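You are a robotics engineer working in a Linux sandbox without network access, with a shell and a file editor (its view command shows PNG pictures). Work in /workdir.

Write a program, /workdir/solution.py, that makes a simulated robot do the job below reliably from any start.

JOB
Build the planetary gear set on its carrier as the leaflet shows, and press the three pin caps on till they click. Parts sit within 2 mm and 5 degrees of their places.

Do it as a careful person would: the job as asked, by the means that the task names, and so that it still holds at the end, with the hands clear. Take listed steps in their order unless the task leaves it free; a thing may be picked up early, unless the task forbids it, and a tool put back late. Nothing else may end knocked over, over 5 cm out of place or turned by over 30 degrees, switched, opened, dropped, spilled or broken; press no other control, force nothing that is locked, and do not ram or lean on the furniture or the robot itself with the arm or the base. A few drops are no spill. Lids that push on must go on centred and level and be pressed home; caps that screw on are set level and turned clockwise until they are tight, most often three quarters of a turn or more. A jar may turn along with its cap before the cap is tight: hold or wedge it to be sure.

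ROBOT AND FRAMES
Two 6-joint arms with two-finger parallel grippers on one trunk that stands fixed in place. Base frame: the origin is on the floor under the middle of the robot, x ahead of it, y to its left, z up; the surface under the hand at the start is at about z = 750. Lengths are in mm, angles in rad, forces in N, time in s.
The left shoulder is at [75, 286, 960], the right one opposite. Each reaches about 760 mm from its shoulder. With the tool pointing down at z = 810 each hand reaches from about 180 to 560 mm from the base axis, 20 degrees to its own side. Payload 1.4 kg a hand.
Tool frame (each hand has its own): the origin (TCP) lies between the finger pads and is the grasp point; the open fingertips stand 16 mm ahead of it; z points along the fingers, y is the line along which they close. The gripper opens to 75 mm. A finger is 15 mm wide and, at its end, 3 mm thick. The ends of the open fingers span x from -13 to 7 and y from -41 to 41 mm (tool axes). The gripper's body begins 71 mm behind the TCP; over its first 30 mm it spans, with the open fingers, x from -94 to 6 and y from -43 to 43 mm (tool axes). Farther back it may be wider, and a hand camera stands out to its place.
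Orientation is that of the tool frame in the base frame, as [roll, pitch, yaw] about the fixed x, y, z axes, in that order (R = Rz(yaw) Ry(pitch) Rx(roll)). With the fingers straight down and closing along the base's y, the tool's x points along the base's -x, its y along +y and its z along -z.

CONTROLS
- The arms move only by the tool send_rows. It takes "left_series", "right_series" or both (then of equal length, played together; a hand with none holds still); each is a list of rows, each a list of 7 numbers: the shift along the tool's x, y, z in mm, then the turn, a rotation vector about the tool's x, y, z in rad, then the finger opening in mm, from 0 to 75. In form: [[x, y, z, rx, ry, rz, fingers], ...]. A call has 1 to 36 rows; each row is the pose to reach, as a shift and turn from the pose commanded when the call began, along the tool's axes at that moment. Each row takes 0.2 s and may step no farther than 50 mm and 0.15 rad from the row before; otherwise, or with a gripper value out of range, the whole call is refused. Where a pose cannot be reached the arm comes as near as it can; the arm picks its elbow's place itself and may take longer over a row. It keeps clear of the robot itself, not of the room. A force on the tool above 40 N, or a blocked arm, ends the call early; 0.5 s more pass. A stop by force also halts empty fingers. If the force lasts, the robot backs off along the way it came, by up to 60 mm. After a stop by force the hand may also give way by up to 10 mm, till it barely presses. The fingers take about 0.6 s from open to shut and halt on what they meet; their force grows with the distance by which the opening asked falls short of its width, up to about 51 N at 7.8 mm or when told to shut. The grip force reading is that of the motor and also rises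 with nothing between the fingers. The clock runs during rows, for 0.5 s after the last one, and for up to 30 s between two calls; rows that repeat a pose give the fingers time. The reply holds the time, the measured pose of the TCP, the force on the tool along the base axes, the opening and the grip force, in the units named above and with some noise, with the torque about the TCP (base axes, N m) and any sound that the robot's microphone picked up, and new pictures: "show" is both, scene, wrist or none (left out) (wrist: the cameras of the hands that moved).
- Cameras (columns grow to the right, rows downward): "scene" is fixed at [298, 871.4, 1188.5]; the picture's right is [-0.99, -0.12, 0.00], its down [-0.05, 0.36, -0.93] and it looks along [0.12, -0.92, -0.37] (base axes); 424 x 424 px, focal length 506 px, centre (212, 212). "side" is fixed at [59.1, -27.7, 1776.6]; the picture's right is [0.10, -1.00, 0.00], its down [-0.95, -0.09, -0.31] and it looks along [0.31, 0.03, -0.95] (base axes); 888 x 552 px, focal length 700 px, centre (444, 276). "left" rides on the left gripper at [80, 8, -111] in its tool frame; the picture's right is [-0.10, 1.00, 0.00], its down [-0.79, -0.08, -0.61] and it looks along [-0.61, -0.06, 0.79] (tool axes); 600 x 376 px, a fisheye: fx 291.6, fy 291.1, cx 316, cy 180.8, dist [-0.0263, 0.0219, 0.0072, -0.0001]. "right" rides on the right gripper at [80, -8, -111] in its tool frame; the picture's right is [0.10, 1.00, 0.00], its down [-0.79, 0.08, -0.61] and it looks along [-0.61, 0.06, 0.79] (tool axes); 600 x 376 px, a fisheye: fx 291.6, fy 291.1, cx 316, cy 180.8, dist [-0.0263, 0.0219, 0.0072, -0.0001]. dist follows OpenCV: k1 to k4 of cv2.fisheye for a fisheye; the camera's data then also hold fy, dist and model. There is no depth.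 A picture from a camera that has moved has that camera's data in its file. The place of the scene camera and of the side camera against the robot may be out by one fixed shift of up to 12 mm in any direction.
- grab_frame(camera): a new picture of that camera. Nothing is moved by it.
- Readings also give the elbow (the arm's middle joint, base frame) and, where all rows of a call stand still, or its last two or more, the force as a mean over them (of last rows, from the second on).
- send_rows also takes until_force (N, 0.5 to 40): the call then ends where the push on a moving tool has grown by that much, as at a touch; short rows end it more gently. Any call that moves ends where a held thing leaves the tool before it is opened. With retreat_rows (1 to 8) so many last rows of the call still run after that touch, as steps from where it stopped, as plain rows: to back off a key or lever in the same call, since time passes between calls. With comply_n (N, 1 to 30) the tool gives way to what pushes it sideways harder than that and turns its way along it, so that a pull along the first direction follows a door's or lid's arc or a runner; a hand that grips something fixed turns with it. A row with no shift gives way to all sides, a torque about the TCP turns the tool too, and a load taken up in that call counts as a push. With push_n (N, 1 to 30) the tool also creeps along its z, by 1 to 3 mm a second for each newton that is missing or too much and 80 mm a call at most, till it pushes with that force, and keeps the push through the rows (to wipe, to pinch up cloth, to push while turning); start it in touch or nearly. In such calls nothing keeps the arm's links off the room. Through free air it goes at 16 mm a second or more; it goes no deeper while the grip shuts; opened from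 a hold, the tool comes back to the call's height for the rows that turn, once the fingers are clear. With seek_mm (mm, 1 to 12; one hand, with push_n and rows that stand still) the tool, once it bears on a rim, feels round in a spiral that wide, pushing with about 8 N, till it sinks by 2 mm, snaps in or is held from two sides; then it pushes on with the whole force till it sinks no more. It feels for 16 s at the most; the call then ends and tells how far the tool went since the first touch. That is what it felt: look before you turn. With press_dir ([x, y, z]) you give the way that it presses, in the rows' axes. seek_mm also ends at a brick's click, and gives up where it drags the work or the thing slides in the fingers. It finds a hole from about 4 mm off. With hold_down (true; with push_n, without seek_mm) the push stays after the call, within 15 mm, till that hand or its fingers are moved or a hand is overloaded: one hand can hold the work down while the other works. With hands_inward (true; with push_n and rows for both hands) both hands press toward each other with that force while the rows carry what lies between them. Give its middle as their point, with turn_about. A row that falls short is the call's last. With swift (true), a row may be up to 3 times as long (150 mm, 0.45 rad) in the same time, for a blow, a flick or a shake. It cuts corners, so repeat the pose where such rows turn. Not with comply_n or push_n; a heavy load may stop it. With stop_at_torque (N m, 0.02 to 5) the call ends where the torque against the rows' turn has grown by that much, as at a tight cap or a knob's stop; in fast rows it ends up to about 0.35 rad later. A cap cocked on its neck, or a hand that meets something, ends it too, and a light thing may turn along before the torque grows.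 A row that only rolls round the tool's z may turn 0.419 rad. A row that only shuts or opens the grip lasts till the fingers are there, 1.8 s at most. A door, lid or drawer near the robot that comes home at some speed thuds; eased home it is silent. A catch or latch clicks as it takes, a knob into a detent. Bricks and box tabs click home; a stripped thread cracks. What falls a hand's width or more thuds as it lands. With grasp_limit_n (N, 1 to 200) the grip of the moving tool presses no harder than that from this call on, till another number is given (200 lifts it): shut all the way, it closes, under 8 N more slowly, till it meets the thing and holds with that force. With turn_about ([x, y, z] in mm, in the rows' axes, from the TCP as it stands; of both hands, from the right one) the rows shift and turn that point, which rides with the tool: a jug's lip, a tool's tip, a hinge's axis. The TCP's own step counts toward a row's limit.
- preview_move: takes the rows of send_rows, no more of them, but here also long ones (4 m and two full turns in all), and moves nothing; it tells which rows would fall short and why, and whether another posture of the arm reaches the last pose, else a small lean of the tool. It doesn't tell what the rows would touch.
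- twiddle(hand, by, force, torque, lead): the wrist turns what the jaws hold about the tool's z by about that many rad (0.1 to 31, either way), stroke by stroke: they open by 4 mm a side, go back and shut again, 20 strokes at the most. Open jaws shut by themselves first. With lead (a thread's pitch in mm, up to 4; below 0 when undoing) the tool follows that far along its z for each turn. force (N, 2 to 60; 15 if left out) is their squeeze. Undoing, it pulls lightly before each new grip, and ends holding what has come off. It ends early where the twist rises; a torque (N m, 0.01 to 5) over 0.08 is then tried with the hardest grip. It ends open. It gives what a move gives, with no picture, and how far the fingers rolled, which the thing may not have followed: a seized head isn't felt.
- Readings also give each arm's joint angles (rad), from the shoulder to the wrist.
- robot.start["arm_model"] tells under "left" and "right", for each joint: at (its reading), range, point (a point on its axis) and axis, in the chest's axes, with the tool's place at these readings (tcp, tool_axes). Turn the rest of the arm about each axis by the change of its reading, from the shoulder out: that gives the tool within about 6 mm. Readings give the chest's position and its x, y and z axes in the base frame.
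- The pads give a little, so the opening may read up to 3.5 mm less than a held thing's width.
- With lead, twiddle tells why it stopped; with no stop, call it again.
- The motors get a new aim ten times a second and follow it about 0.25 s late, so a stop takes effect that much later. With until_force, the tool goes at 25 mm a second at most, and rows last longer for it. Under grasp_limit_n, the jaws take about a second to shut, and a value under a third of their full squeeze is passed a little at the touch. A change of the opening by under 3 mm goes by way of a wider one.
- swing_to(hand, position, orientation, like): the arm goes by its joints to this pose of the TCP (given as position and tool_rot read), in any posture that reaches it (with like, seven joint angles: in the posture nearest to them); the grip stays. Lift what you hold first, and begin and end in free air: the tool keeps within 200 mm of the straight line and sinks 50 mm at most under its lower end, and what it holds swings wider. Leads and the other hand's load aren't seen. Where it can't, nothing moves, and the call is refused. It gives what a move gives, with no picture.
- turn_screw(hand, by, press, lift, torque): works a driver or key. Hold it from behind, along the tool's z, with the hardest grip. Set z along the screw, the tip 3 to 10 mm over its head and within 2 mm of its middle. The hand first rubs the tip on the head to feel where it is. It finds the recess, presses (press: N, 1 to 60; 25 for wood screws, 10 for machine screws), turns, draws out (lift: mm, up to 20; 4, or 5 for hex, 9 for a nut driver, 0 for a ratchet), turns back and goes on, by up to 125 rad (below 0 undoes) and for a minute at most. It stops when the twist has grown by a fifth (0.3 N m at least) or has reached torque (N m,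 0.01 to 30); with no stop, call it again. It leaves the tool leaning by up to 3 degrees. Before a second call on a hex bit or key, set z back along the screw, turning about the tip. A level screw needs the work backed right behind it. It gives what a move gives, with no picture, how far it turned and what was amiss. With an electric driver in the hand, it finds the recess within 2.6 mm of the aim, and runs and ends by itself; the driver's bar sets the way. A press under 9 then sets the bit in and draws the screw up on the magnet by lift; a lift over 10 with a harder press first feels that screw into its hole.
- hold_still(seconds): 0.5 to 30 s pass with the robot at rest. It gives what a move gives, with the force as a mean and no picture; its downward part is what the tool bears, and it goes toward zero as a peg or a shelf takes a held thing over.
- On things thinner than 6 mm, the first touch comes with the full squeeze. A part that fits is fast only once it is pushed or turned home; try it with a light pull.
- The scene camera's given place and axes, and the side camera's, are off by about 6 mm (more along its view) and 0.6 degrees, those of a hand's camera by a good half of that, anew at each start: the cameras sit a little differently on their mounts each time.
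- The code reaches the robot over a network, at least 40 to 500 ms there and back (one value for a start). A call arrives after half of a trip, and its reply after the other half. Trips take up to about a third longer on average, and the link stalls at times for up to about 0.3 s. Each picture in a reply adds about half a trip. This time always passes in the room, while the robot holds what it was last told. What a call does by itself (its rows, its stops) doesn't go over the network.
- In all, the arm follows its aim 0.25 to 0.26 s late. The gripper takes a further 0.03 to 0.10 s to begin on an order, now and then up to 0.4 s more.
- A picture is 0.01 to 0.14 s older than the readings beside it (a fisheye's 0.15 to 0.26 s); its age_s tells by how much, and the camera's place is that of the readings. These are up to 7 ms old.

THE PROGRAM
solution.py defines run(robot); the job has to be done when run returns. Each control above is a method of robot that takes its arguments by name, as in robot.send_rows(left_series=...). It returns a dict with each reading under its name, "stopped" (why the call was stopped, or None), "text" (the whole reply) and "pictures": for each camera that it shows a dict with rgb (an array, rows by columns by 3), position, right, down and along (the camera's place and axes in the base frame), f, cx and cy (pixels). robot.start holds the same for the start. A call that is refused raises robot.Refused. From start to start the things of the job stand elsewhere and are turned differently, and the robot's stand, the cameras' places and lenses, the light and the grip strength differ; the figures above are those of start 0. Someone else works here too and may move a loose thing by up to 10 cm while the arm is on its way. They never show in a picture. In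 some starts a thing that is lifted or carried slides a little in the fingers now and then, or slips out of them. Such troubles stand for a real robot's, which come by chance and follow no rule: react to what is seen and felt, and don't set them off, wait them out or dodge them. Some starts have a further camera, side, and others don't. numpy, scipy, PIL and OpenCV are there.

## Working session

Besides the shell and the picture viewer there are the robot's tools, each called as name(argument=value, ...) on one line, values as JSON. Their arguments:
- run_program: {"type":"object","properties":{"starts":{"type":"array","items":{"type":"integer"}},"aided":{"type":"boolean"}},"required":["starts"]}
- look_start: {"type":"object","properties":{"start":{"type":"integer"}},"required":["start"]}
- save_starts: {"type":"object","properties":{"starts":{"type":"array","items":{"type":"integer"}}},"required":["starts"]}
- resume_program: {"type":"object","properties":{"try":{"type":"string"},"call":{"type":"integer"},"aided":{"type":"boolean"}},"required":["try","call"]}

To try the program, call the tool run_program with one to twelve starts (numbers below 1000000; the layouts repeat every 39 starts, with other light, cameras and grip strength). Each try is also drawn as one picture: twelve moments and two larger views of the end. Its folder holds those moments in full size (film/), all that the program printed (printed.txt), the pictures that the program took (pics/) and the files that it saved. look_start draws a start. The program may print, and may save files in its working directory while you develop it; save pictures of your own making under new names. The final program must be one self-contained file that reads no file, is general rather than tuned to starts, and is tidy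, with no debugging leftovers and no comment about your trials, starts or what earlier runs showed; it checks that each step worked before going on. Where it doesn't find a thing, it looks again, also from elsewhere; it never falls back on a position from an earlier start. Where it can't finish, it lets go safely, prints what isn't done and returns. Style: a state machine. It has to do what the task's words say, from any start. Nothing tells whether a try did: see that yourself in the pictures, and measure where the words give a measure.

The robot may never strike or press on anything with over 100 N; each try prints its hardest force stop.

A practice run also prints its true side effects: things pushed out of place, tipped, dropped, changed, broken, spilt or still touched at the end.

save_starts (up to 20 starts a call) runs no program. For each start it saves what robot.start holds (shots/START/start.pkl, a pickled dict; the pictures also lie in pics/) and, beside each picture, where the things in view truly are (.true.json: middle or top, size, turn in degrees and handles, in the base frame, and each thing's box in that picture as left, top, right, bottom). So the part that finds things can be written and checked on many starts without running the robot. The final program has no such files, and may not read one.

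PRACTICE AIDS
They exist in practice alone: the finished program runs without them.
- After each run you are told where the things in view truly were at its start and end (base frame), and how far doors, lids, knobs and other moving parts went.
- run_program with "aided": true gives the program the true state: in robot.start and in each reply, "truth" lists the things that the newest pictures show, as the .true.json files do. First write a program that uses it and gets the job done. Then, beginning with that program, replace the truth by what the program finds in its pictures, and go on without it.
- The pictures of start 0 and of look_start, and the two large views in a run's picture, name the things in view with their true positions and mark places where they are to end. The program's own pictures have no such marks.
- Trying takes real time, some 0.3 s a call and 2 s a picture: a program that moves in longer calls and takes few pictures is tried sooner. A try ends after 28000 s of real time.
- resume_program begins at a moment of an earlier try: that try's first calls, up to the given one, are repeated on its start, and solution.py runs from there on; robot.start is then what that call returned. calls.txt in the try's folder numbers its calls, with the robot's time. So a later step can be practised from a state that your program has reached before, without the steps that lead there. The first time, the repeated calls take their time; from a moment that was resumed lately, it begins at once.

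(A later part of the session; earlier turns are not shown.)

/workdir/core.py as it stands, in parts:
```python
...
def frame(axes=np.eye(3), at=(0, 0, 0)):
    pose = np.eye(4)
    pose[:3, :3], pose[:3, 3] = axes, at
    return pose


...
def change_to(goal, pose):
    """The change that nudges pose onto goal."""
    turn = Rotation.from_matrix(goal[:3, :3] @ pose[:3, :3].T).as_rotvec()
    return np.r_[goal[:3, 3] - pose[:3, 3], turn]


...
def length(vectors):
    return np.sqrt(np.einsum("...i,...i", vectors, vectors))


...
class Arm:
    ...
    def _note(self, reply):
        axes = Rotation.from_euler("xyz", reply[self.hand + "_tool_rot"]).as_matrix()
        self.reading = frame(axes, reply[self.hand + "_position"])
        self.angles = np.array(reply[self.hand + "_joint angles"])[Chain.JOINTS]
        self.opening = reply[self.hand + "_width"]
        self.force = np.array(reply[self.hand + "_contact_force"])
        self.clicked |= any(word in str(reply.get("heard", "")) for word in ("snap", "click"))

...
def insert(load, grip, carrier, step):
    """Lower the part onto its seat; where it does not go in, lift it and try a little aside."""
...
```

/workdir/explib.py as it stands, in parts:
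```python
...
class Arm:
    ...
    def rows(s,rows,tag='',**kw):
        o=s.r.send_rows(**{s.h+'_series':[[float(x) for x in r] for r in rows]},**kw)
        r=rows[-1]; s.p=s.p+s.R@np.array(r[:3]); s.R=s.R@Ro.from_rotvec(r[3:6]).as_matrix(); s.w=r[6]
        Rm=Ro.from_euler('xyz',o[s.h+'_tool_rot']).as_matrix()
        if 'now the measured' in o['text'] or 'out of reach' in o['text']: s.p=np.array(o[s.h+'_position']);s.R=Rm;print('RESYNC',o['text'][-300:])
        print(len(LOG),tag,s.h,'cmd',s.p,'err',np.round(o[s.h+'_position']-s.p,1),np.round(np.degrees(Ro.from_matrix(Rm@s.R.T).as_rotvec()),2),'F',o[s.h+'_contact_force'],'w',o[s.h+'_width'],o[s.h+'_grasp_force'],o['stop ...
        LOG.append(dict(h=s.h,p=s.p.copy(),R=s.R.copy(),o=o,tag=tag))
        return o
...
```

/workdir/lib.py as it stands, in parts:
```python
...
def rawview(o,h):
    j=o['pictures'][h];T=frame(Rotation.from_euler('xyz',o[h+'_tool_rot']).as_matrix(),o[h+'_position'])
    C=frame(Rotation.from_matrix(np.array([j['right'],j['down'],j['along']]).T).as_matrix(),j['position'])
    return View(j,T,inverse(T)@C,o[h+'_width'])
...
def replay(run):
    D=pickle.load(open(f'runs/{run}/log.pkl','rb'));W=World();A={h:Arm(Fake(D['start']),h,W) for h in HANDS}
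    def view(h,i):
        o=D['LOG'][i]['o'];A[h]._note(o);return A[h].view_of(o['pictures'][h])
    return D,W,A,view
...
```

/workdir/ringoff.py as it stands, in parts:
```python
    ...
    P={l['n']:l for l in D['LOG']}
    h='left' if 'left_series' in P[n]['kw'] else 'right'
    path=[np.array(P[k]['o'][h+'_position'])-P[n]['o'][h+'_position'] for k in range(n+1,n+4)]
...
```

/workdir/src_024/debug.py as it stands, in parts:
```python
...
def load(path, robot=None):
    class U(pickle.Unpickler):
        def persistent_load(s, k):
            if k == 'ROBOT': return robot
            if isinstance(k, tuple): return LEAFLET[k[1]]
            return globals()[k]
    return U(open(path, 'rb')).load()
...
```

View /workdir/v/a.png

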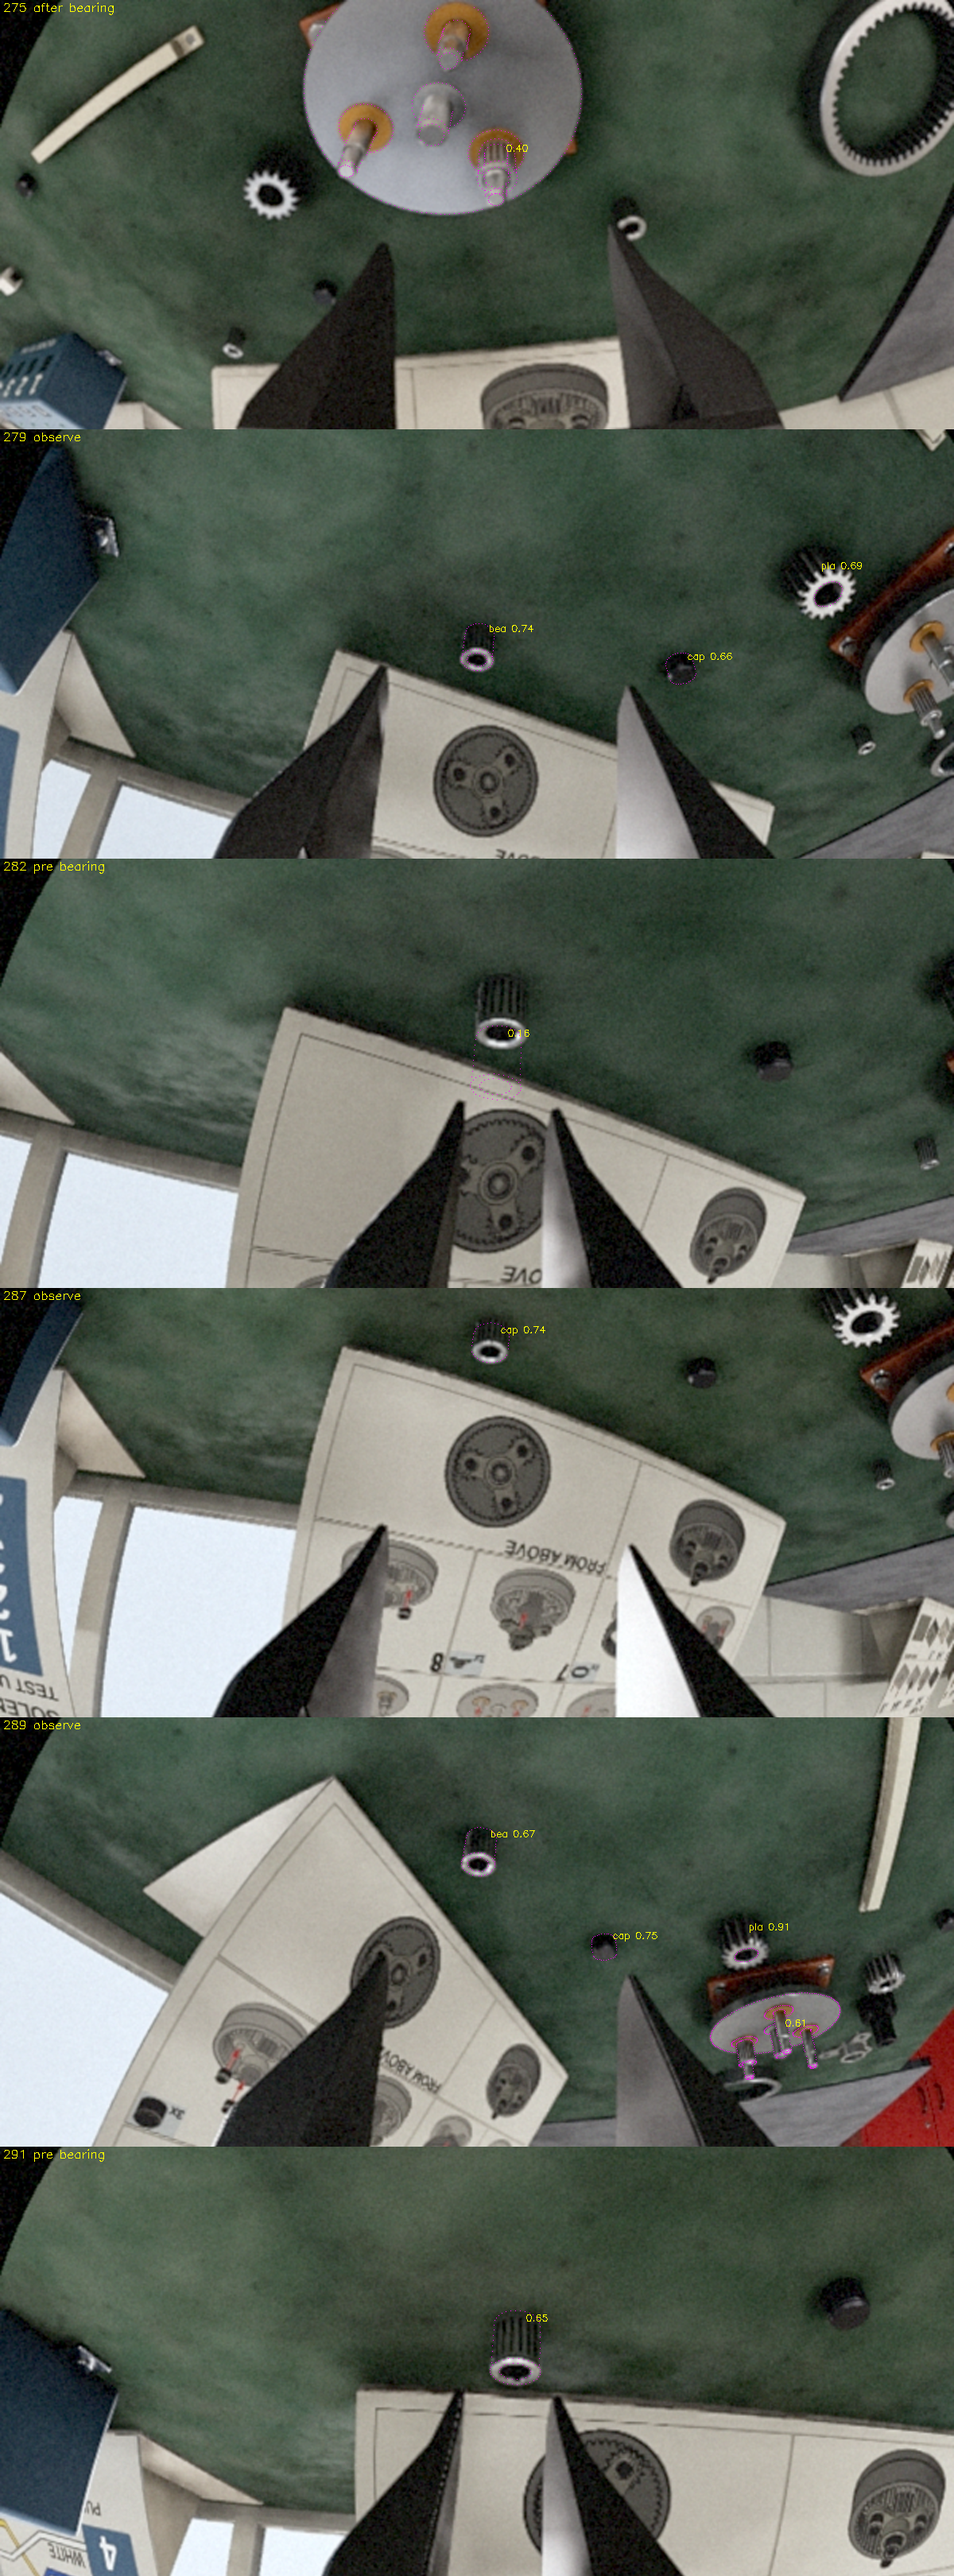

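```bash
cd /workdir && cat > elb.py <<'E'
from lib import *
R=[]
for d in sorted(glob.glob('runs/024_*')+glob.glob('runs/021_*')):
    D=load(d+'/log.pkl');prev={}
    for l in D['LOG']:
        h='left' if 'left_series' in l['kw'] else 'right'; rows=np.array(l['kw'][h+'_series']); o=l['o']
        T=frame(Rotation.from_euler('xyz',o[h+'_tool_rot']).as_matrix(),o[h+'_position']);q=np.array(o[h+'_joint angles'])[[0,1,3,4,5,6]]
        if h in prev and np.abs(rows[:,:6]).max()<1e-9 and rows[0,6]>0 and prev[h][2]>40:
            c=change_to(T,prev[h][0]); R.append((q[2],length(c[:3]),d[-3:],l['n'],h,T[2,3],prev[h][1],o['time']-prev[h][3]))
        prev[h]=(T,q[2],length(rows[-1,:3]),o['time'])
e=np.array([r[6] for r in R]);m=np.array([r[1] for r in R])
for a,b in zip([0,.5,.6,.7,.8,.9,1.1,1.4],[.5,.6,.7,.8,.9,1.1,1.4,3]):
    s=(e>=a)&(e<b);print(a,b,s.sum(),np.percentile(m[s],[50,90,99,100]).round(1))
for r in sorted(R,key=lambda r:-r[1])[:25]: print(np.round(r[6],2),np.round(r[1],1),*r[2:5],round(r[5]))
E
OMP_NUM_THREADS=1 python3 elb.py; python3 - <<'E'
import sys;sys.path.insert(0,'/workdir')
from lib import *
D=load('/workdir/runs/024_start268/log.pkl')
for l in D['LOG']:
    if l['n'] in (277,283,284,285): print(l['n'],np.round(l['kw']['right_series'],2),l['o']['text'][:900])
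E
```

```text
0 0.5 35 [ 1.5 13.9 67.3 87.2]
0.5 0.6 64 [ 0.5  2.7 14.1 28.1]
0.6 0.7 86 [0.2 1.9 3.7 4.3]
0.7 0.8 137 [ 0.3  2.1  5.2 13.6]
0.8 0.9 168 [0.4 2.8 6.6 8.1]
0.9 1.1 283 [ 0.6  3.1  5.4 18.2]
1.1 1.4 414 [0.2 1.9 4.  6.2]
1.4 3 936 [0.2 1.1 2.5 4.4]
0.39 87.2 268 284 right 820
0.37 28.6 207 202 right 848
0.52 28.1 268 278 right 871
0.33 20.2 220 325 right 859
0.96 18.2 268 282 right 815
0.43 16.3 232 551 left 870
0.74 13.6 207 595 right 885
0.5 10.3 253 28 right 914
0.46 9.9 207 302 right 869
0.47 8.9 232 397 right 872
0.49 8.8 253 259 right 877
0.85 8.1 268 291 right 814
1.09 7.9 198 644 right 780
0.45 7.8 207 576 right 859
0.82 6.8 199 370 left 818
0.81 6.5 266 548 left 852
1.21 6.2 225 30 right 899
0.48 6.0 205 18 right 900
0.46 6.0 269 593 left 884
0.54 5.9 225 561 left 865
0.92 5.7 268 274 left 858
0.72 5.5 269 140 right 856
0.82 5.5 220 104 left 855
1.03 5.4 250 131 left 855
1.0 5.0 266 405 left 875
277 [[   0.36    1.6     5.73   -0.01    0.01   -0.01   24.  ]
 [ -28.28   25.02   11.46   -0.03   -0.     -0.08   24.  ]
 [ -50.51   48.3    18.15   -0.05   -0.01   -0.14   24.  ]
 [ -73.13   78.97   27.83   -0.07   -0.03   -0.2    24.  ]
 [ -89.21  107.97   37.55   -0.09   -0.04   -0.26   24.  ]
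 [-101.86  139.16   48.38   -0.11   -0.05   -0.32   24.  ]
 [-110.78  172.17   60.15   -0.14   -0.06   -0.37   24.  ]
 [-115.17  200.77   70.55   -0.16   -0.07   -0.42   24.  ]
 [-116.62  236.02   83.57   -0.18   -0.08   -0.47   24.  ]
 [-114.54  265.84   94.77   -0.2    -0.09   -0.52   24.  ]
 [-108.04  301.73  108.45   -0.23   -0.1    -0.57   24.  ]
 [ -99.29  331.38  119.96   -0.25   -0.11   -0.62   24.  ]
 [ -87.52  360.47  131.46   -0.27   -0.12   -0.66   24.  ]
 [ -72.81  388.7   142.87   -0.3    -0.12   -0.71   24.  ]
 [ -55.26  415.79  154.11   -0.32   -0.13   -0.75   24.  ]
 [ -55.26  415.79  154.11   -0.32   -0.13   -0.75   24.  ]] time: 751.0
left_position: [287.2, 430.3, 996.4]
left_tool_rot: [3.128, 0.199, -2.567]
left_contact_force: [0.3, -0.2, 0.1]
left_torque: [-0.02, -0.03, -0.02]
left_width: 74.2
left_grasp_force: 0.1
left_joint angles: [-0.513, -0.052, 0.0, 1.796, 1.201, 1.597, 0.059]
left_elbow: [64.8, 303.0, 1223.9]
right_position: [611.5, -111.3, 895.9]
right_tool_rot: [3.076, 0.512, -2.897]
right_contact_force: [-7.2, -2.5, -0.2]
right_torque: [0.03, 0.01, -0.02]
right_width: 24.4
right_grasp_force: 0.1
right_joint angles: [0.316, 1.1, 0.0, 0.525, 1.004, 1.539, 0.063]
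right_elbow: [303.0, -221.3, 1080.0]
right joints allow a turn about the tool's z of: [1.92, -2.094]
chest position: [-0.1, 0.1, 959.9]
chest axes: [[1.0, 0.0, 0.0], [0.0, 1.0, 0.0], [0.0, 0.0, 1.0]]
283 [[-21.05   2.49 -26.09  -0.     0.01  -0.    26.  ]
 [-42.09   4.99 -52.17  -0.     0.01  -0.    26.  ]
 [-31.03   9.47 -57.7    0.01   0.09   0.03  26.  ]
 [-17.72  13.8  -64.97   0.03   0.17   0.06  26.  ]
 [-17.72  13.8  -64.97   0.03   0.17   0.06  26.  ]] time: 764.7
left_position: [286.9, 430.3, 996.2]
left_tool_rot: [3.128, 0.197, -2.567]
left_contact_force: [0.6, -0.2, -1.0]
left_torque: [0.0, 0.0, -0.02]
left_width: 74.2
left_grasp_force: 0.1
left_joint angles: [-0.515, -0.052, 0.0, 1.796, 1.201, 1.597, 0.059]
left_elbow: [64.8, 303.0, 1223.9]
right_position: [611.8, -110.2, 895.5]
right_tool_rot: [3.074, 0.496, -2.896]
right_contact_force: [-6.7, -1.5, -1.6]
right_torque: [0.04, -0.07, 0.02]
right_width: 26.1
right_grasp_force: 0.0
right_joint angles: [0.318, 1.169, 0.0, 0.386, 1.087, 1.536, 0.061]
right_elbow: [310.0, -218.0, 1063.0]
right joints allow a turn about the tool's z of: [1.92, -2.094]
chest position: [-0.1, 0.1, 959.9]
chest axes: [[1.0, 0.0, 0.0], [0.0, 1.0, 0.0], [0.0, 0.0, 1.0]]
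284 [[ 0.  0.  0.  0.  0.  0. 75.]
 [ 0.  0.  0.  0.  0.  0. 75.]] time: 766.3
left_position: [287.0, 430.2, 996.2]
left_tool_rot: [3.128, 0.197, -2.567]
left_contact_force: [-0.1, 0.4, 1.0]
left_mean force: [1.15, -0.17, 0.24]
left_torque: [0.01, 0.0, 0.05]
left_width: 74.2
left_grasp_force: 0.1
left_joint angles: [-0.513, -0.052, 0.0, 1.796, 1.201, 1.597, 0.059]
left_elbow: [64.8, 303.0, 1223.9]
right_position: [570.3, -124.8, 820.2]
right_tool_rot: [3.087, 0.258, -2.89]
right_contact_force: [-10.1, -2.8, -2.8]
right_mean force: [-22.7, -7.41, -5.85]
right_torque: [-0.05, 0.01, -0.01]
right_width: 75.0
right_grasp_force: 0.0
right_joint angles: [0.314, 1.22, 0.0, 0.541, 1.121, 1.534, 0.061]
right_elbow: [315.0, -217.0, 1051.0]
right joints allow a turn about the tool's z of: [1.92, -2.094]
chest position: [-0.1, 0.1, 959.9]
chest axes: [[1.0, 0.0, 0.0], [0.0, 1.0, 0.0], [0.0, 0.0, 1.0]]
stops so far: 1, the hardest at 40 N
stopped in row 2 (right hand
285 [[ -0.16   0.91 -30.65  -0.    -0.    -0.    75.  ]
 [ -0.32   1.81 -61.3   -0.    -0.    -0.    75.  ]
 [-19.37   2.47 -58.72  -0.    -0.07  -0.    75.  ]
 [-38.16   3.13 -56.2   -0.    -0.15  -0.    75.  ]
 [-55.91   3.75 -53.87  -0.    -0.22  -0.01  75.  ]
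 [-55.91   3.75 -53.87  -0.    -0.22  -0.01  75.  ]] time: 768.9
left_position: [286.9, 430.2, 996.2]
left_tool_rot: [3.128, 0.197, -2.567]
left_contact_force: [1.4, -0.9, 0.6]
left_torque: [0.0, 0.01, -0.01]
left_width: 74.2
left_grasp_force: 0.1
left_joint angles: [-0.513, -0.052, 0.0, 1.796, 1.201, 1.597, 0.059]
left_elbow: [64.8, 303.0, 1223.9]
right_position: [540.7, -133.5, 786.5]
right_tool_rot: [3.095, 0.127, -2.887]
right_contact_force: [3.1, 2.2, 0.5]
right_torque: [0.02, 0.06, 0.01]
right_width: 75.0
right_grasp_force: 0.0
right_joint angles: [0.316, 1.237, 0.0, 0.635, 1.138, 1.532, 0.061]
right_elbow: [316.0, -215.9, 1045.9]
right joints allow a turn about the tool's z of: [1.92, -2.094]
chest position: [-0.1, 0.1, 959.9]
chest axes: [[1.0, 0.0, 0.0], [0.0, 1.0, 0.0], [0.0, 0.0, 1.0]]
stops so far: 2, the hardest at 40 N
stopped in row 1 (right hand): the force on the tool passed its limit at 40 N (the readings are from after t
```

```bash
cd /workdir && for p in "242 73 97" "256 75 88" "261 73 98" "262 77 100" "266 110 133" "242 466 487" "257 624 645"; do set -- $p; echo "== $1"; awk -v a=$2 -v b=$3 '$1>=a && $1<=b' runs/024_start$1/notes.txt | grep -v STATE | cut -c1-170; done
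```

```text
== 242
73 inspected washer [526.42 -50.67 750.05] 4.0 [-0.18  0.05  0.  ] 2
73 * STEP 0 washer [526.42 -50.67 750.05] left lean 30 pick 320 put 10 cost 7.0 
75 pregrasp washer [1.99 0.39 0.23] 0.79 1.00
76 descend [-0.31 -0.74 21.57] [-0.04 -0.46 -0.09] lead [0.09 0.22 0.  ] lag 0.0 [-2.   0.5  0.2]
77 descend [-0.71 -0.24 13.57] [ 0.12 -0.08 -0.04] lead [0.21 0.07 0.  ] lag 0.0 [-7.   4.4  0.8]
78 descend [ 1.09 -0.04 11.37] [-0.22 -0.11  0.05] lead [-0.33  0.01 -1.37] lag 1.4 [ 4.4 -3.5 -1.6]
79 descend [ 0.39 -0.34  8.57] [-0.18 -0.07 -0.07] lead [-0.39  0.34 -5.57] lag 5.6 [ 0.7 -0.4  2.9]
80 descend [-0.01  0.36  7.97] [-0.13  0.25  0.08] lead [ -7.37   5.95 -11.84] lag 12.0 [-1.4  1.2  2.7]
81 descend [-0.01 -0.14  8.17] [ 0.02  0.36 -0.01] lead [ -9.34   8.15 -15.87] lag 16.1 [ 2.3 -1.8  3.5]
81 table touched at 2.17
82 gripped 0.0 [-0.14 -0.66  1.92] held [ 7.28  0.   18.29]
84 SETBACK the fingers did not close on the washer
91 inspected washer [526.4  -50.96 749.99] 1.7 [-0.18  0.05  0.  ] 0
91 * not confirmed washer [526.4  -50.96] 1.7 0
91 * SEARCH washer [526.4  -50.96 750.  ]
95 inspected washer [479.53 -99.62 750.24] 4.0 [-0.01 -0.59  0.  ] 2
95 * STEP 0 washer [479.53 -99.62 750.24] left lean 30 pick 320 put 10 cost 7.0 
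97 pregrasp washer [1.52 0.55 0.19] 0.88 1.00
== 256
75 inspected washer [484.4   21.37 750.06] 4.0 [-0.11 -0.51  0.  ] 2
75 * STEP 0 washer [484.4   21.37 750.06] left lean 10 pick 330 put 350 cost 4.0 
77 pregrasp washer [ 2.45 -0.61  0.54] 0.71 1.00
78 descend [ 1.5  -0.88 23.42] [-0.1  -0.48  0.08] lead [-1.5   0.88 -2.94] lag 13.4 [ 0.2  0.6 -1.4]
78 table touched at 17.42
79 gripped 0.0 [ 1.24 -1.12 17.25] held [ 7.96  0.   33.45]
81 SETBACK the fingers did not close on the washer
86 inspected washer [484.45  21.15 750.08] 4.0 [-0.16 -1.18  0.  ] 2
86 * STEP 0 washer [484.45  21.15 750.08] left lean 10 pick 300 put 350 cost 4.1 
88 pregrasp washer [1.66 0.6  0.21] 0.85 1.00
== 261
73 inspected washer [384.41 -77.17 750.31] 4.0 [ 0.52  0.04 -0.  ] 2
73 * STEP 0 washer [384.41 -77.17 750.31] left lean 30 pick 310 put 10 cost 7.1 
75 pregrasp washer [ 2.04 -0.82  0.24] 0.82 1.00
76 descend [-1.82  0.85 19.69] [ 0.07  0.02 -0.  ] lead [ 0.55 -0.26  0.  ] lag 0.0 [-0.7  0.1  0.4]
77 descend [ 0.58 -1.35 15.99] [-0.23 -0.24 -0.06] lead [-0.58  1.35 -3.3 ] lag 3.3 [-0.7 -0.3  0.4]
78 descend [ 1.38 -1.35  9.19] [-0.29 -0.17  0.  ] lead [-0.41  0.4   0.  ] lag 0.0 [-1.2  0.5  0.4]
79 descend [ 0.98 -2.15  7.99] [-0.38 -0.24 -0.23] lead [-0.98  2.15 -5.8 ] lag 5.8 [-1.2  2.6  4.4]
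80 descend [ 1.08 -1.25  7.89] [-0.38 -0.24 -0.11] lead [ -8.67  10.56 -11.59] lag 11.9 [-0.5  0.3  3.3]
80 table touched at 1.89
81 gripped 0.0 [ 0.03 -2.22  1.8 ] held [ 8.78  0.   17.21]
83 SETBACK the fingers did not close on the washer
90 inspected washer [384.31 -76.5  750.3 ] 1.6 [ 0.52  0.04 -0.  ] 0
90 * not confirmed washer [384.31 -76.5 ] 1.6 0
90 * SEARCH washer [384.31 -76.5  750.  ]
96 inspected washer [ 391.2  -135.04  750.44] 4.0 [ 0.85  1.28 -0.  ] 2
96 * STEP 0 washer [ 391.2  -135.04  750.44] left lean 30 pick 310 put 10 cost 7.1 
98 pregrasp washer [ 0.84 -2.03  0.16] 0.88 1.00
== 262
77 inspected washer [499.3  -70.49 749.89] 4.0 [-1.17 -0.9   0.  ] 2
77 * STEP 0 washer [499.3  -70.49 749.89] left lean 30 pick 320 put 0 cost 7.0 
79 pregrasp washer [ 1.33 -0.53  0.32] 0.81 1.00
80 descend [-0.6   0.34 21.12] [0.3  0.2  0.17] lead [ 0.18 -0.1   0.  ] lag 0.0 [-2.1  1.6 -0.5]
81 descend [-0.4   0.54 14.82] [-0.01 -0.29  0.2 ] lead [ 0.12 -0.16  0.  ] lag 0.0 [-4.4  3.2  1. ]
82 descend [-0.5  -1.76  8.82] [-0.25  0.05 -0.43] lead [0.15 0.53 0.  ] lag 0.0 [-2.4  1.1  0. ]
83 descend [ 1.4  -1.96  8.42] [-0.54 -0.17 -0.2 ] lead [-1.4   1.96 -6.6 ] lag 6.6 [-0.2  0.7  2.6]
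84 descend [ 0.6  -1.96  8.12] [-0.62 -0.18 -0.23] lead [ -8.89   8.93 -13.05] lag 13.3 [ 0.6 -0.3  1.6]
84 table touched at 2.12
85 gripped 0.0 [ 0.48 -1.4   2.06] held [ 8.97  0.   17.33]
87 SETBACK the fingers did not close on the washer
94 inspected washer [499.3  -70.72 749.9 ] 1.5 [-1.17 -0.9   0.  ] 0
94 * not confirmed washer [499.3  -70.72] 1.5 0
94 * SEARCH washer [499.3  -70.72 750.  ]
98 inspected washer [374.84 -22.42 750.1 ] 4.0 [-1.03 -0.51  0.  ] 2
98 * STEP 0 washer [374.84 -22.42 750.1 ] left lean 20 pick 310 put 350 cost 4.7 
100 pregrasp washer [ 0.05 -0.67  0.02] 0.94 1.00
== 266
110 inspected washer [531.94 -52.42 750.13] 4.0 [ 0.17 -1.6   0.  ] 2
110 * STEP 1 washer [531.94 -52.42 750.13] left lean 30 pick 320 put 340 cost 7.0 
112 pregrasp washer [ 2.12 -0.34  0.41] 0.75 1.00
113 descend [ 0.2  -0.82 21.68] [ 0.05 -0.39  0.31] lead [-0.06  0.24  0.  ] lag 0.0 [-0.8  0.4  0.3]
114 descend [ 1.4  -0.22 13.48] [ 0.13 -0.1  -0.03] lead [-0.42  0.06  0.  ] lag 0.0 [-2.2  1.8 -0.8]
115 descend [0.8  0.08 9.58] [ 0.1  -0.15 -0.15] lead [-0.24 -0.03  0.  ] lag 0.0 [-1.1  0.8  1.1]
116 descend [ 0.6  -0.92  9.18] [-0.11 -0.28 -0.15] lead [-0.6   0.92 -6.6 ] lag 6.6 [-0.6  0.4  1.6]
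117 descend [1.   0.08 8.98] [-0.35 -0.19 -0.23] lead [ -9.03   6.28 -13.23] lag 13.4 [1.1 0.3 2.9]
117 table touched at 2.98
118 gripped 0.0 [ 0.75 -0.38  2.91] held [ 8.46  0.   18.59]
120 SETBACK the fingers did not close on the washer
127 inspected washer [532.2  -52.16 750.09] 1.8 [ 0.17 -1.6   0.  ] 0
127 * not confirmed washer [532.2  -52.16] 1.8 0
127 * SEARCH washer [532.2  -52.16 750.  ]
131 inspected washer [ 491.07 -155.67  750.42] 4.0 [-0.78  0.76  0.  ] 2
131 * STEP 1 washer [ 491.07 -155.67  750.42] right lean 0 pick 350 put 50 cost 0.1 via [356.   0.]
133 pregrasp washer [ 0.89 -0.3   0.2 ] 0.66 1.00
== 242
466 inspected planet [367.69 -77.84 750.  ] 4.0 [0. 0. 0.] 1
466 * STEP 8 planet [367.69 -77.84 750.  ] left lean 10 pick 310 put 330 cost 0.5 
468 pregrasp planet [1.33 1.04 0.24] 0.56 1.00
469 descend [ 1.15 -0.08 27.14] [-0.07 -0.63 -0.29] lead [-0.34  0.02  0.  ] lag 0.0 [-0.1  1.6  0.2]
470 descend [ 3.15 -2.18 22.54] [-0.31 -0.63  0.08] lead [-3.15  2.18 -2.4 ] lag 2.4 [-0.3 -0.1  0. ]
471 descend [ 1.65 -1.78 13.74] [-0.14 -0.47  0.08] lead [-0.49  0.53  0.  ] lag 0.0 [-0.4  1.4  0.8]
472 descend [1.75 0.02 7.44] [-0.33 -0.34  0.04] lead [-0.52 -0.01  0.  ] lag 0.0 [ 0.1 -0.6 -0.7]
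473 descend [ 0.45  0.32 -0.26] [ 0.05  0.   -0.07] lead [-0.13 -0.1   0.  ] lag 0.0 [ 0.8 -1.4 -0.5]
474 gripped 0.0 [ 0.13 -0.17 -0.37] held [ 1.28  0.   23.86]
476 SETBACK the fingers did not close on the planet
483 inspected planet [367.61 -77.68 750.  ] 1.7 [0. 0. 0.] 0
483 * not confirmed planet [367.61 -77.68] 1.7 0
483 * SEARCH planet [367.61 -77.68 750.  ]
485 inspected planet [620.66 126.09 750.  ] 4.0 [0. 0. 0.] 1
485 * STEP 8 planet [620.66 126.09 750.  ] left lean 30 pick 340 put 330 cost 4.0 
487 pregrasp planet [ 1.87  1.82 -0.02] 0.66 1.00
== 257
624 inspected cap [ 520.82 -388.96  750.  ] 4.0 [0. 0. 0.] 1
624 * STEP 14 cap [ 520.82 -388.96  750.  ] right lean 10 pick 350 put 90 cost 1.8 
626 pregrasp cap [ 0.99 -1.26  0.02] 0.74 1.00
627 descend [ 2.48  1.48 22.61] [-0.03 -0.47  0.08] lead [-0.74 -0.44  0.  ] lag 0.0 [1.2 0.  0.7]
628 descend [-0.22  0.58 14.71] [ 0.01 -0.19 -0.03] lead [ 0.07 -0.17  0.  ] lag 0.0 [-0.8 -0.2 -0.4]
629 descend [ 0.48 -0.42  9.71] [-0.01 -0.3  -0.03] lead [-0.48  0.42 -2.  ] lag 2.0 [-0.2  1.1  0. ]
630 descend [ 1.88 -0.82  1.61] [-0.01 -0.3   0.08] lead [-0.56  0.25  0.  ] lag 0.0 [ 1.1 -0.5 -0.2]
631 descend [ 0.98 -0.72  0.21] [-0.03 -0.47  0.08] lead [-0.29  0.22 -1.1 ] lag 1.1 [ 0.  -0.5  2.6]
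632 gripped 0.0 [ 0.73 -1.92  0.8 ] held [ 1.88  0.   20.17]
634 SETBACK the fingers did not close on the cap
641 inspected cap [ 520.65 -388.96  750.  ] 1.6 [0. 0. 0.] 0
641 * not confirmed cap [ 520.65 -388.96] 1.6 0
641 * SEARCH cap [ 520.65 -388.96  750.  ]
643 inspected cap [ 575.65 -419.87  750.  ] 4.0 [0. 0. 0.] 1
643 * STEP 14 cap [ 575.65 -419.87  750.  ] right lean 20 pick 350 put 90 cost 3.6 
645 pregrasp cap [ 1.11 -1.61  0.11] 0.68 1.00
```

```bash
cd /workdir && awk -v a=329 -v b=385 '$1>=a && $1<=b' runs/024_start253/notes.txt | grep -v STATE | cut -c1-170; python3 show.py runs/024_start253 n:329-385 2
```

```text
329 inspected planet [ 513.78 -168.05  750.  ] 4.0 [0. 0. 0.] 1
329 * STEP 7 planet [ 513.78 -168.05  750.  ] right lean 10 pick 20 put 40 cost 0.5 
331 pregrasp planet [ 0.12 -0.75  0.1 ] 0.78 1.00
332 descend [-1.2   0.31 22.39] [-0.01 -0.09 -0.19] lead [ 0.36 -0.09  0.  ] lag 0.0 [-1.8 -0.6 -0.3]
333 descend [ 1.1   0.61 16.89] [ 0.07 -0.36 -0.19] lead [-0.33 -0.18 -1.5 ] lag 1.5 [ 0.5 -0.8  0.2]
334 descend [0.1  1.21 9.29] [-0.23 -0.16  0.33] lead [-0.03 -0.36  0.  ] lag 0.0 [ 0.5 -0.2 -0.4]
335 descend [ 0.5  -0.69  2.79] [0.04 0.29 0.14] lead [-0.15  0.21  0.  ] lag 0.0 [1.9 0.1 1.2]
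336 descend [ 0.6   0.61 -0.51] [ 0.    0.03 -0.  ] lead [-0.18 -0.18  0.  ] lag 0.0 [4.1 1.2 0.8]
337 gripped 32.2 [ 0.81 -0.17 -1.03] held [ 2.08  0.   23.48]
338 gauge [-1.34  0.14  0.17] [ 0.06 -0.46 -0.  ] 0.66 1.00
342 held 1.1:0.06 -3.3:0.06 -6.0:0.00 -10.0:0.09 [0.   0.05] [-0.12  0.03  0.  ]
342 carrier [0.46 1.18 0.74] [ 0.04 -0.15  0.12] 0.57 0.55
343 descend [-1.97 -2.42  4.13] [-0.04  0.82 -0.1 ] lead [0.59 0.73 0.  ] lag 0.0 [-3.2 -2.4 -1.4]
344 descend [ 1.63 -0.42  1.23] [ 0.25  0.17 -0.14] lead [-0.49  0.13 -1.23] lag 1.2 [4.3 5.  0.3]
345 descend [-1.87 -0.72 -5.47] [-0.34  0.29  0.05] lead [0.56 0.22 0.  ] lag 0.0 [-0.1 -0.5 -0.2]
346 held -0.4:0.00 -4.1:0.03 -7.8:0.09 -10.0:0.22 [ 0.11 -0.13] [ 0.18  0.35 -0.  ]
346 carrier [-0.47  0.64  0.17] [ 0.06 -0.13 -0.  ] 0.56 0.50
347 descend [0.71 1.42 9.74] [ 0.23 -0.32  0.07] lead [-0.71 -1.42 -4.5 ] lag 4.5 [ 1.3  0.5 -0.4]
348 descend [-1.69 -1.78  6.44] [-0.46  0.3   0.03] lead [-3.06 -3.34 -8.08] lag 8.2 [-3.8 -3.6 -1.7]
349 descend [-1.39 -1.68  6.34] [-0.46  0.3   0.14] lead [ -3.54  -3.61 -12.01] lag 12.0 [0.1 0.6 2.8]
352 felt [6.65 0.69 6.39] [-0.5   6.47  6.53] [ 0.26 -0.13  6.04] [2.14 2.34 6.32]
352 *   blocked at 28.9 [-2.23 -2.61]
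353 rock [-0.2  -2.26 20.31] [-0.77  0.42 -0.41] lead [-4.79 -3.05  0.16] [ 5.6  4.4 -1.4]
354 descend [-0.   -0.16 16.41] [-0.17 -0.35  0.1 ] lead [ 0.    0.16 -2.94] lag 3.1 [ 4.3  3.7 -1.1]
355 descend [-1.   -1.76 12.21] [-0.65  0.08  0.07] lead [-3.43 -2.93 -5.83] lag 5.9 [-1.6 -0.6 -0.6]
356 descend [-1.3  -1.46 11.81] [-0.5  -0.02  0.09] lead [ -3.98  -4.14 -11.76] lag 11.8 [-4.3 -2.8  2.2]
356 *   blocked at 8.8 [-1.29 -1.27]
357 rock [-0.1  -0.26 12.61] [ 0.    0.15 -0.42] lead [ -4.82  -4.97 -12.  ] [3.8 2.8 2.6]
357 *   blocked at 9.6 [-0.13 -0.06]
358 rock [ 0.2  -0.06 12.51] [-0.16 -0.27 -0.4 ] lead [ -5.1   -5.23 -11.13] [2.5 3.1 4.4]
358 *   lowered to 9.5 [2.33 2.46 9.51] [2.5 3.1 4.4]
361 held -0.9:0.06 -3.7:0.03 -9.5:0.09 -10.4:0.12 [-0.07  0.06] [-0.1  -0.13 -0.01]
361 carrier [ 0.27 -0.24 -0.17] [ 0.08 -0.32 -0.15] 0.59 0.53
362 descend [-0.41  1.23  5.96] [-0.24 -0.16 -0.16] lead [ 0.12 -0.37  0.  ] lag 0.0 [ 1.4  1.1 -0.8]
363 descend [-0.91 -1.07 -0.54] [-0.2  -0.13  0.14] lead [0.27 0.32 0.  ] lag 0.0 [-3.6 -1.7 -1. ]
364 held -0.9:0.03 -3.0:0.00 -7.4:0.09 -10.3:0.16 [ 0.1  -0.15] [0.23 0.2  0.01]
364 carrier [ 0.76 -0.73 -0.04] [ 0.08 -0.06 -0.03] 0.62 0.51
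365 descend [ 0.28  0.45 13.68] [ 0.5  -0.11 -0.17] lead [-0.28 -0.45 -2.69] lag 2.7 [-4.1 -4.3 -1.3]
366 descend [ 2.28  1.35 12.58] [ 0.5  -0.35 -0.16] lead [-2.28 -1.35 -4.27] lag 4.3 [ 0.3 -0.2 -0.4]
367 descend [-1.32 -1.75  6.68] [-0.18  0.51 -0.02] lead [-3.41 -3.24 -5.18] lag 5.4 [-0.2  0.3 -0.8]
368 descend [-1.12 -1.55  6.38] [-0.14  0.47 -0.02] lead [ -3.87  -3.74 -11.72] lag 11.7 [1.2 1.5 2.2]
371 felt [6.38 0.28 6.24] [0.27 7.75 7.01] [-1.    0.49  5.98] [1.88 2.84 6.41]
371 *   blocked at 28.8 [-3.04 -2.54]
372 rock [-1.34 -1.04 22.65] [-0.45  1.19 -0.35] lead [-3.73 -4.35 -2.26] [ 0.7  0.7 -0.6]
373 descend [ 0.76 -0.84 15.45] [ 0.1   0.14 -0.2 ] lead [-0.76  0.84 -2.06] lag 2.1 [ 2.4  3.1 -0.8]
374 descend [ 0.36 -0.24 12.95] [ 0.1   0.06 -0.16] lead [-0.36  0.24 -6.56] lag 6.6 [2.9 2.5 2.4]
375 descend [-0.44 -0.54 12.55] [0.06 0.1  0.01] lead [ -5.13  -5.33 -11.86] lag 12.0 [0.8 0.8 2. ]
375 *   blocked at 9.5 [-0.47 -0.34]
376 rock [-1.24 -0.94 12.25] [ 0.3   0.41 -0.12] lead [ -3.9   -4.47 -10.98] [0.6 0.2 0.3]
376 *   blocked at 9.2 [-1.31 -0.69]
377 rock [-0.24 -0.94 12.05] [ 0.18  0.61 -0.45] lead [ -4.82  -4.46 -11.06] [-0.3 -0.5  2. ]
377 *   lowered to 9.0 [1.56 2.15 9.14] [-0.3 -0.5  2. ]
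380 held 1.3:0.06 -3.0:0.00 -9.4:0.16 -10.4:0.22 [-0.02 -0.04] [ 0.03 -0.05 -0.  ]
380 carrier [-0.61  0.33  0.25] [-0.07  0.16  0.29] 0.56 0.54
381 descend [ 1.75 -0.49  3.83] [0.24 0.13 0.2 ] lead [-0.52  0.15  0.  ] lag 0.0 [ 5.3  4.2 -0.4]
382 descend [-1.65 -0.89 -0.17] [ 0.05  0.19 -0.  ] lead [0.5  0.27 0.  ] lag 0.0 [-3.1 -2.6 -0.8]
383 held -0.9:0.03 -3.6:0.00 -8.0:0.09 -10.4:0.19 [-0.09  0.02] [-0.12 -0.19 -0.  ]
383 carrier [-0.32  0.86 -0.34] [-0.03 -0.18  0.18] 0.63 0.51
384 descend [ 1.67  2.17 16.61] [ 0.45 -0.32  0.29] lead [-1.67 -2.17 -5.55] lag 5.6 [1.3 1.  0.4]
385 descend [-0.33  0.77  7.31] [0.12 0.08 0.1 ] lead [ 0.1  -0.23  0.  ] lag 0.0 [-1.2 -1.2 -0.7]
9
```

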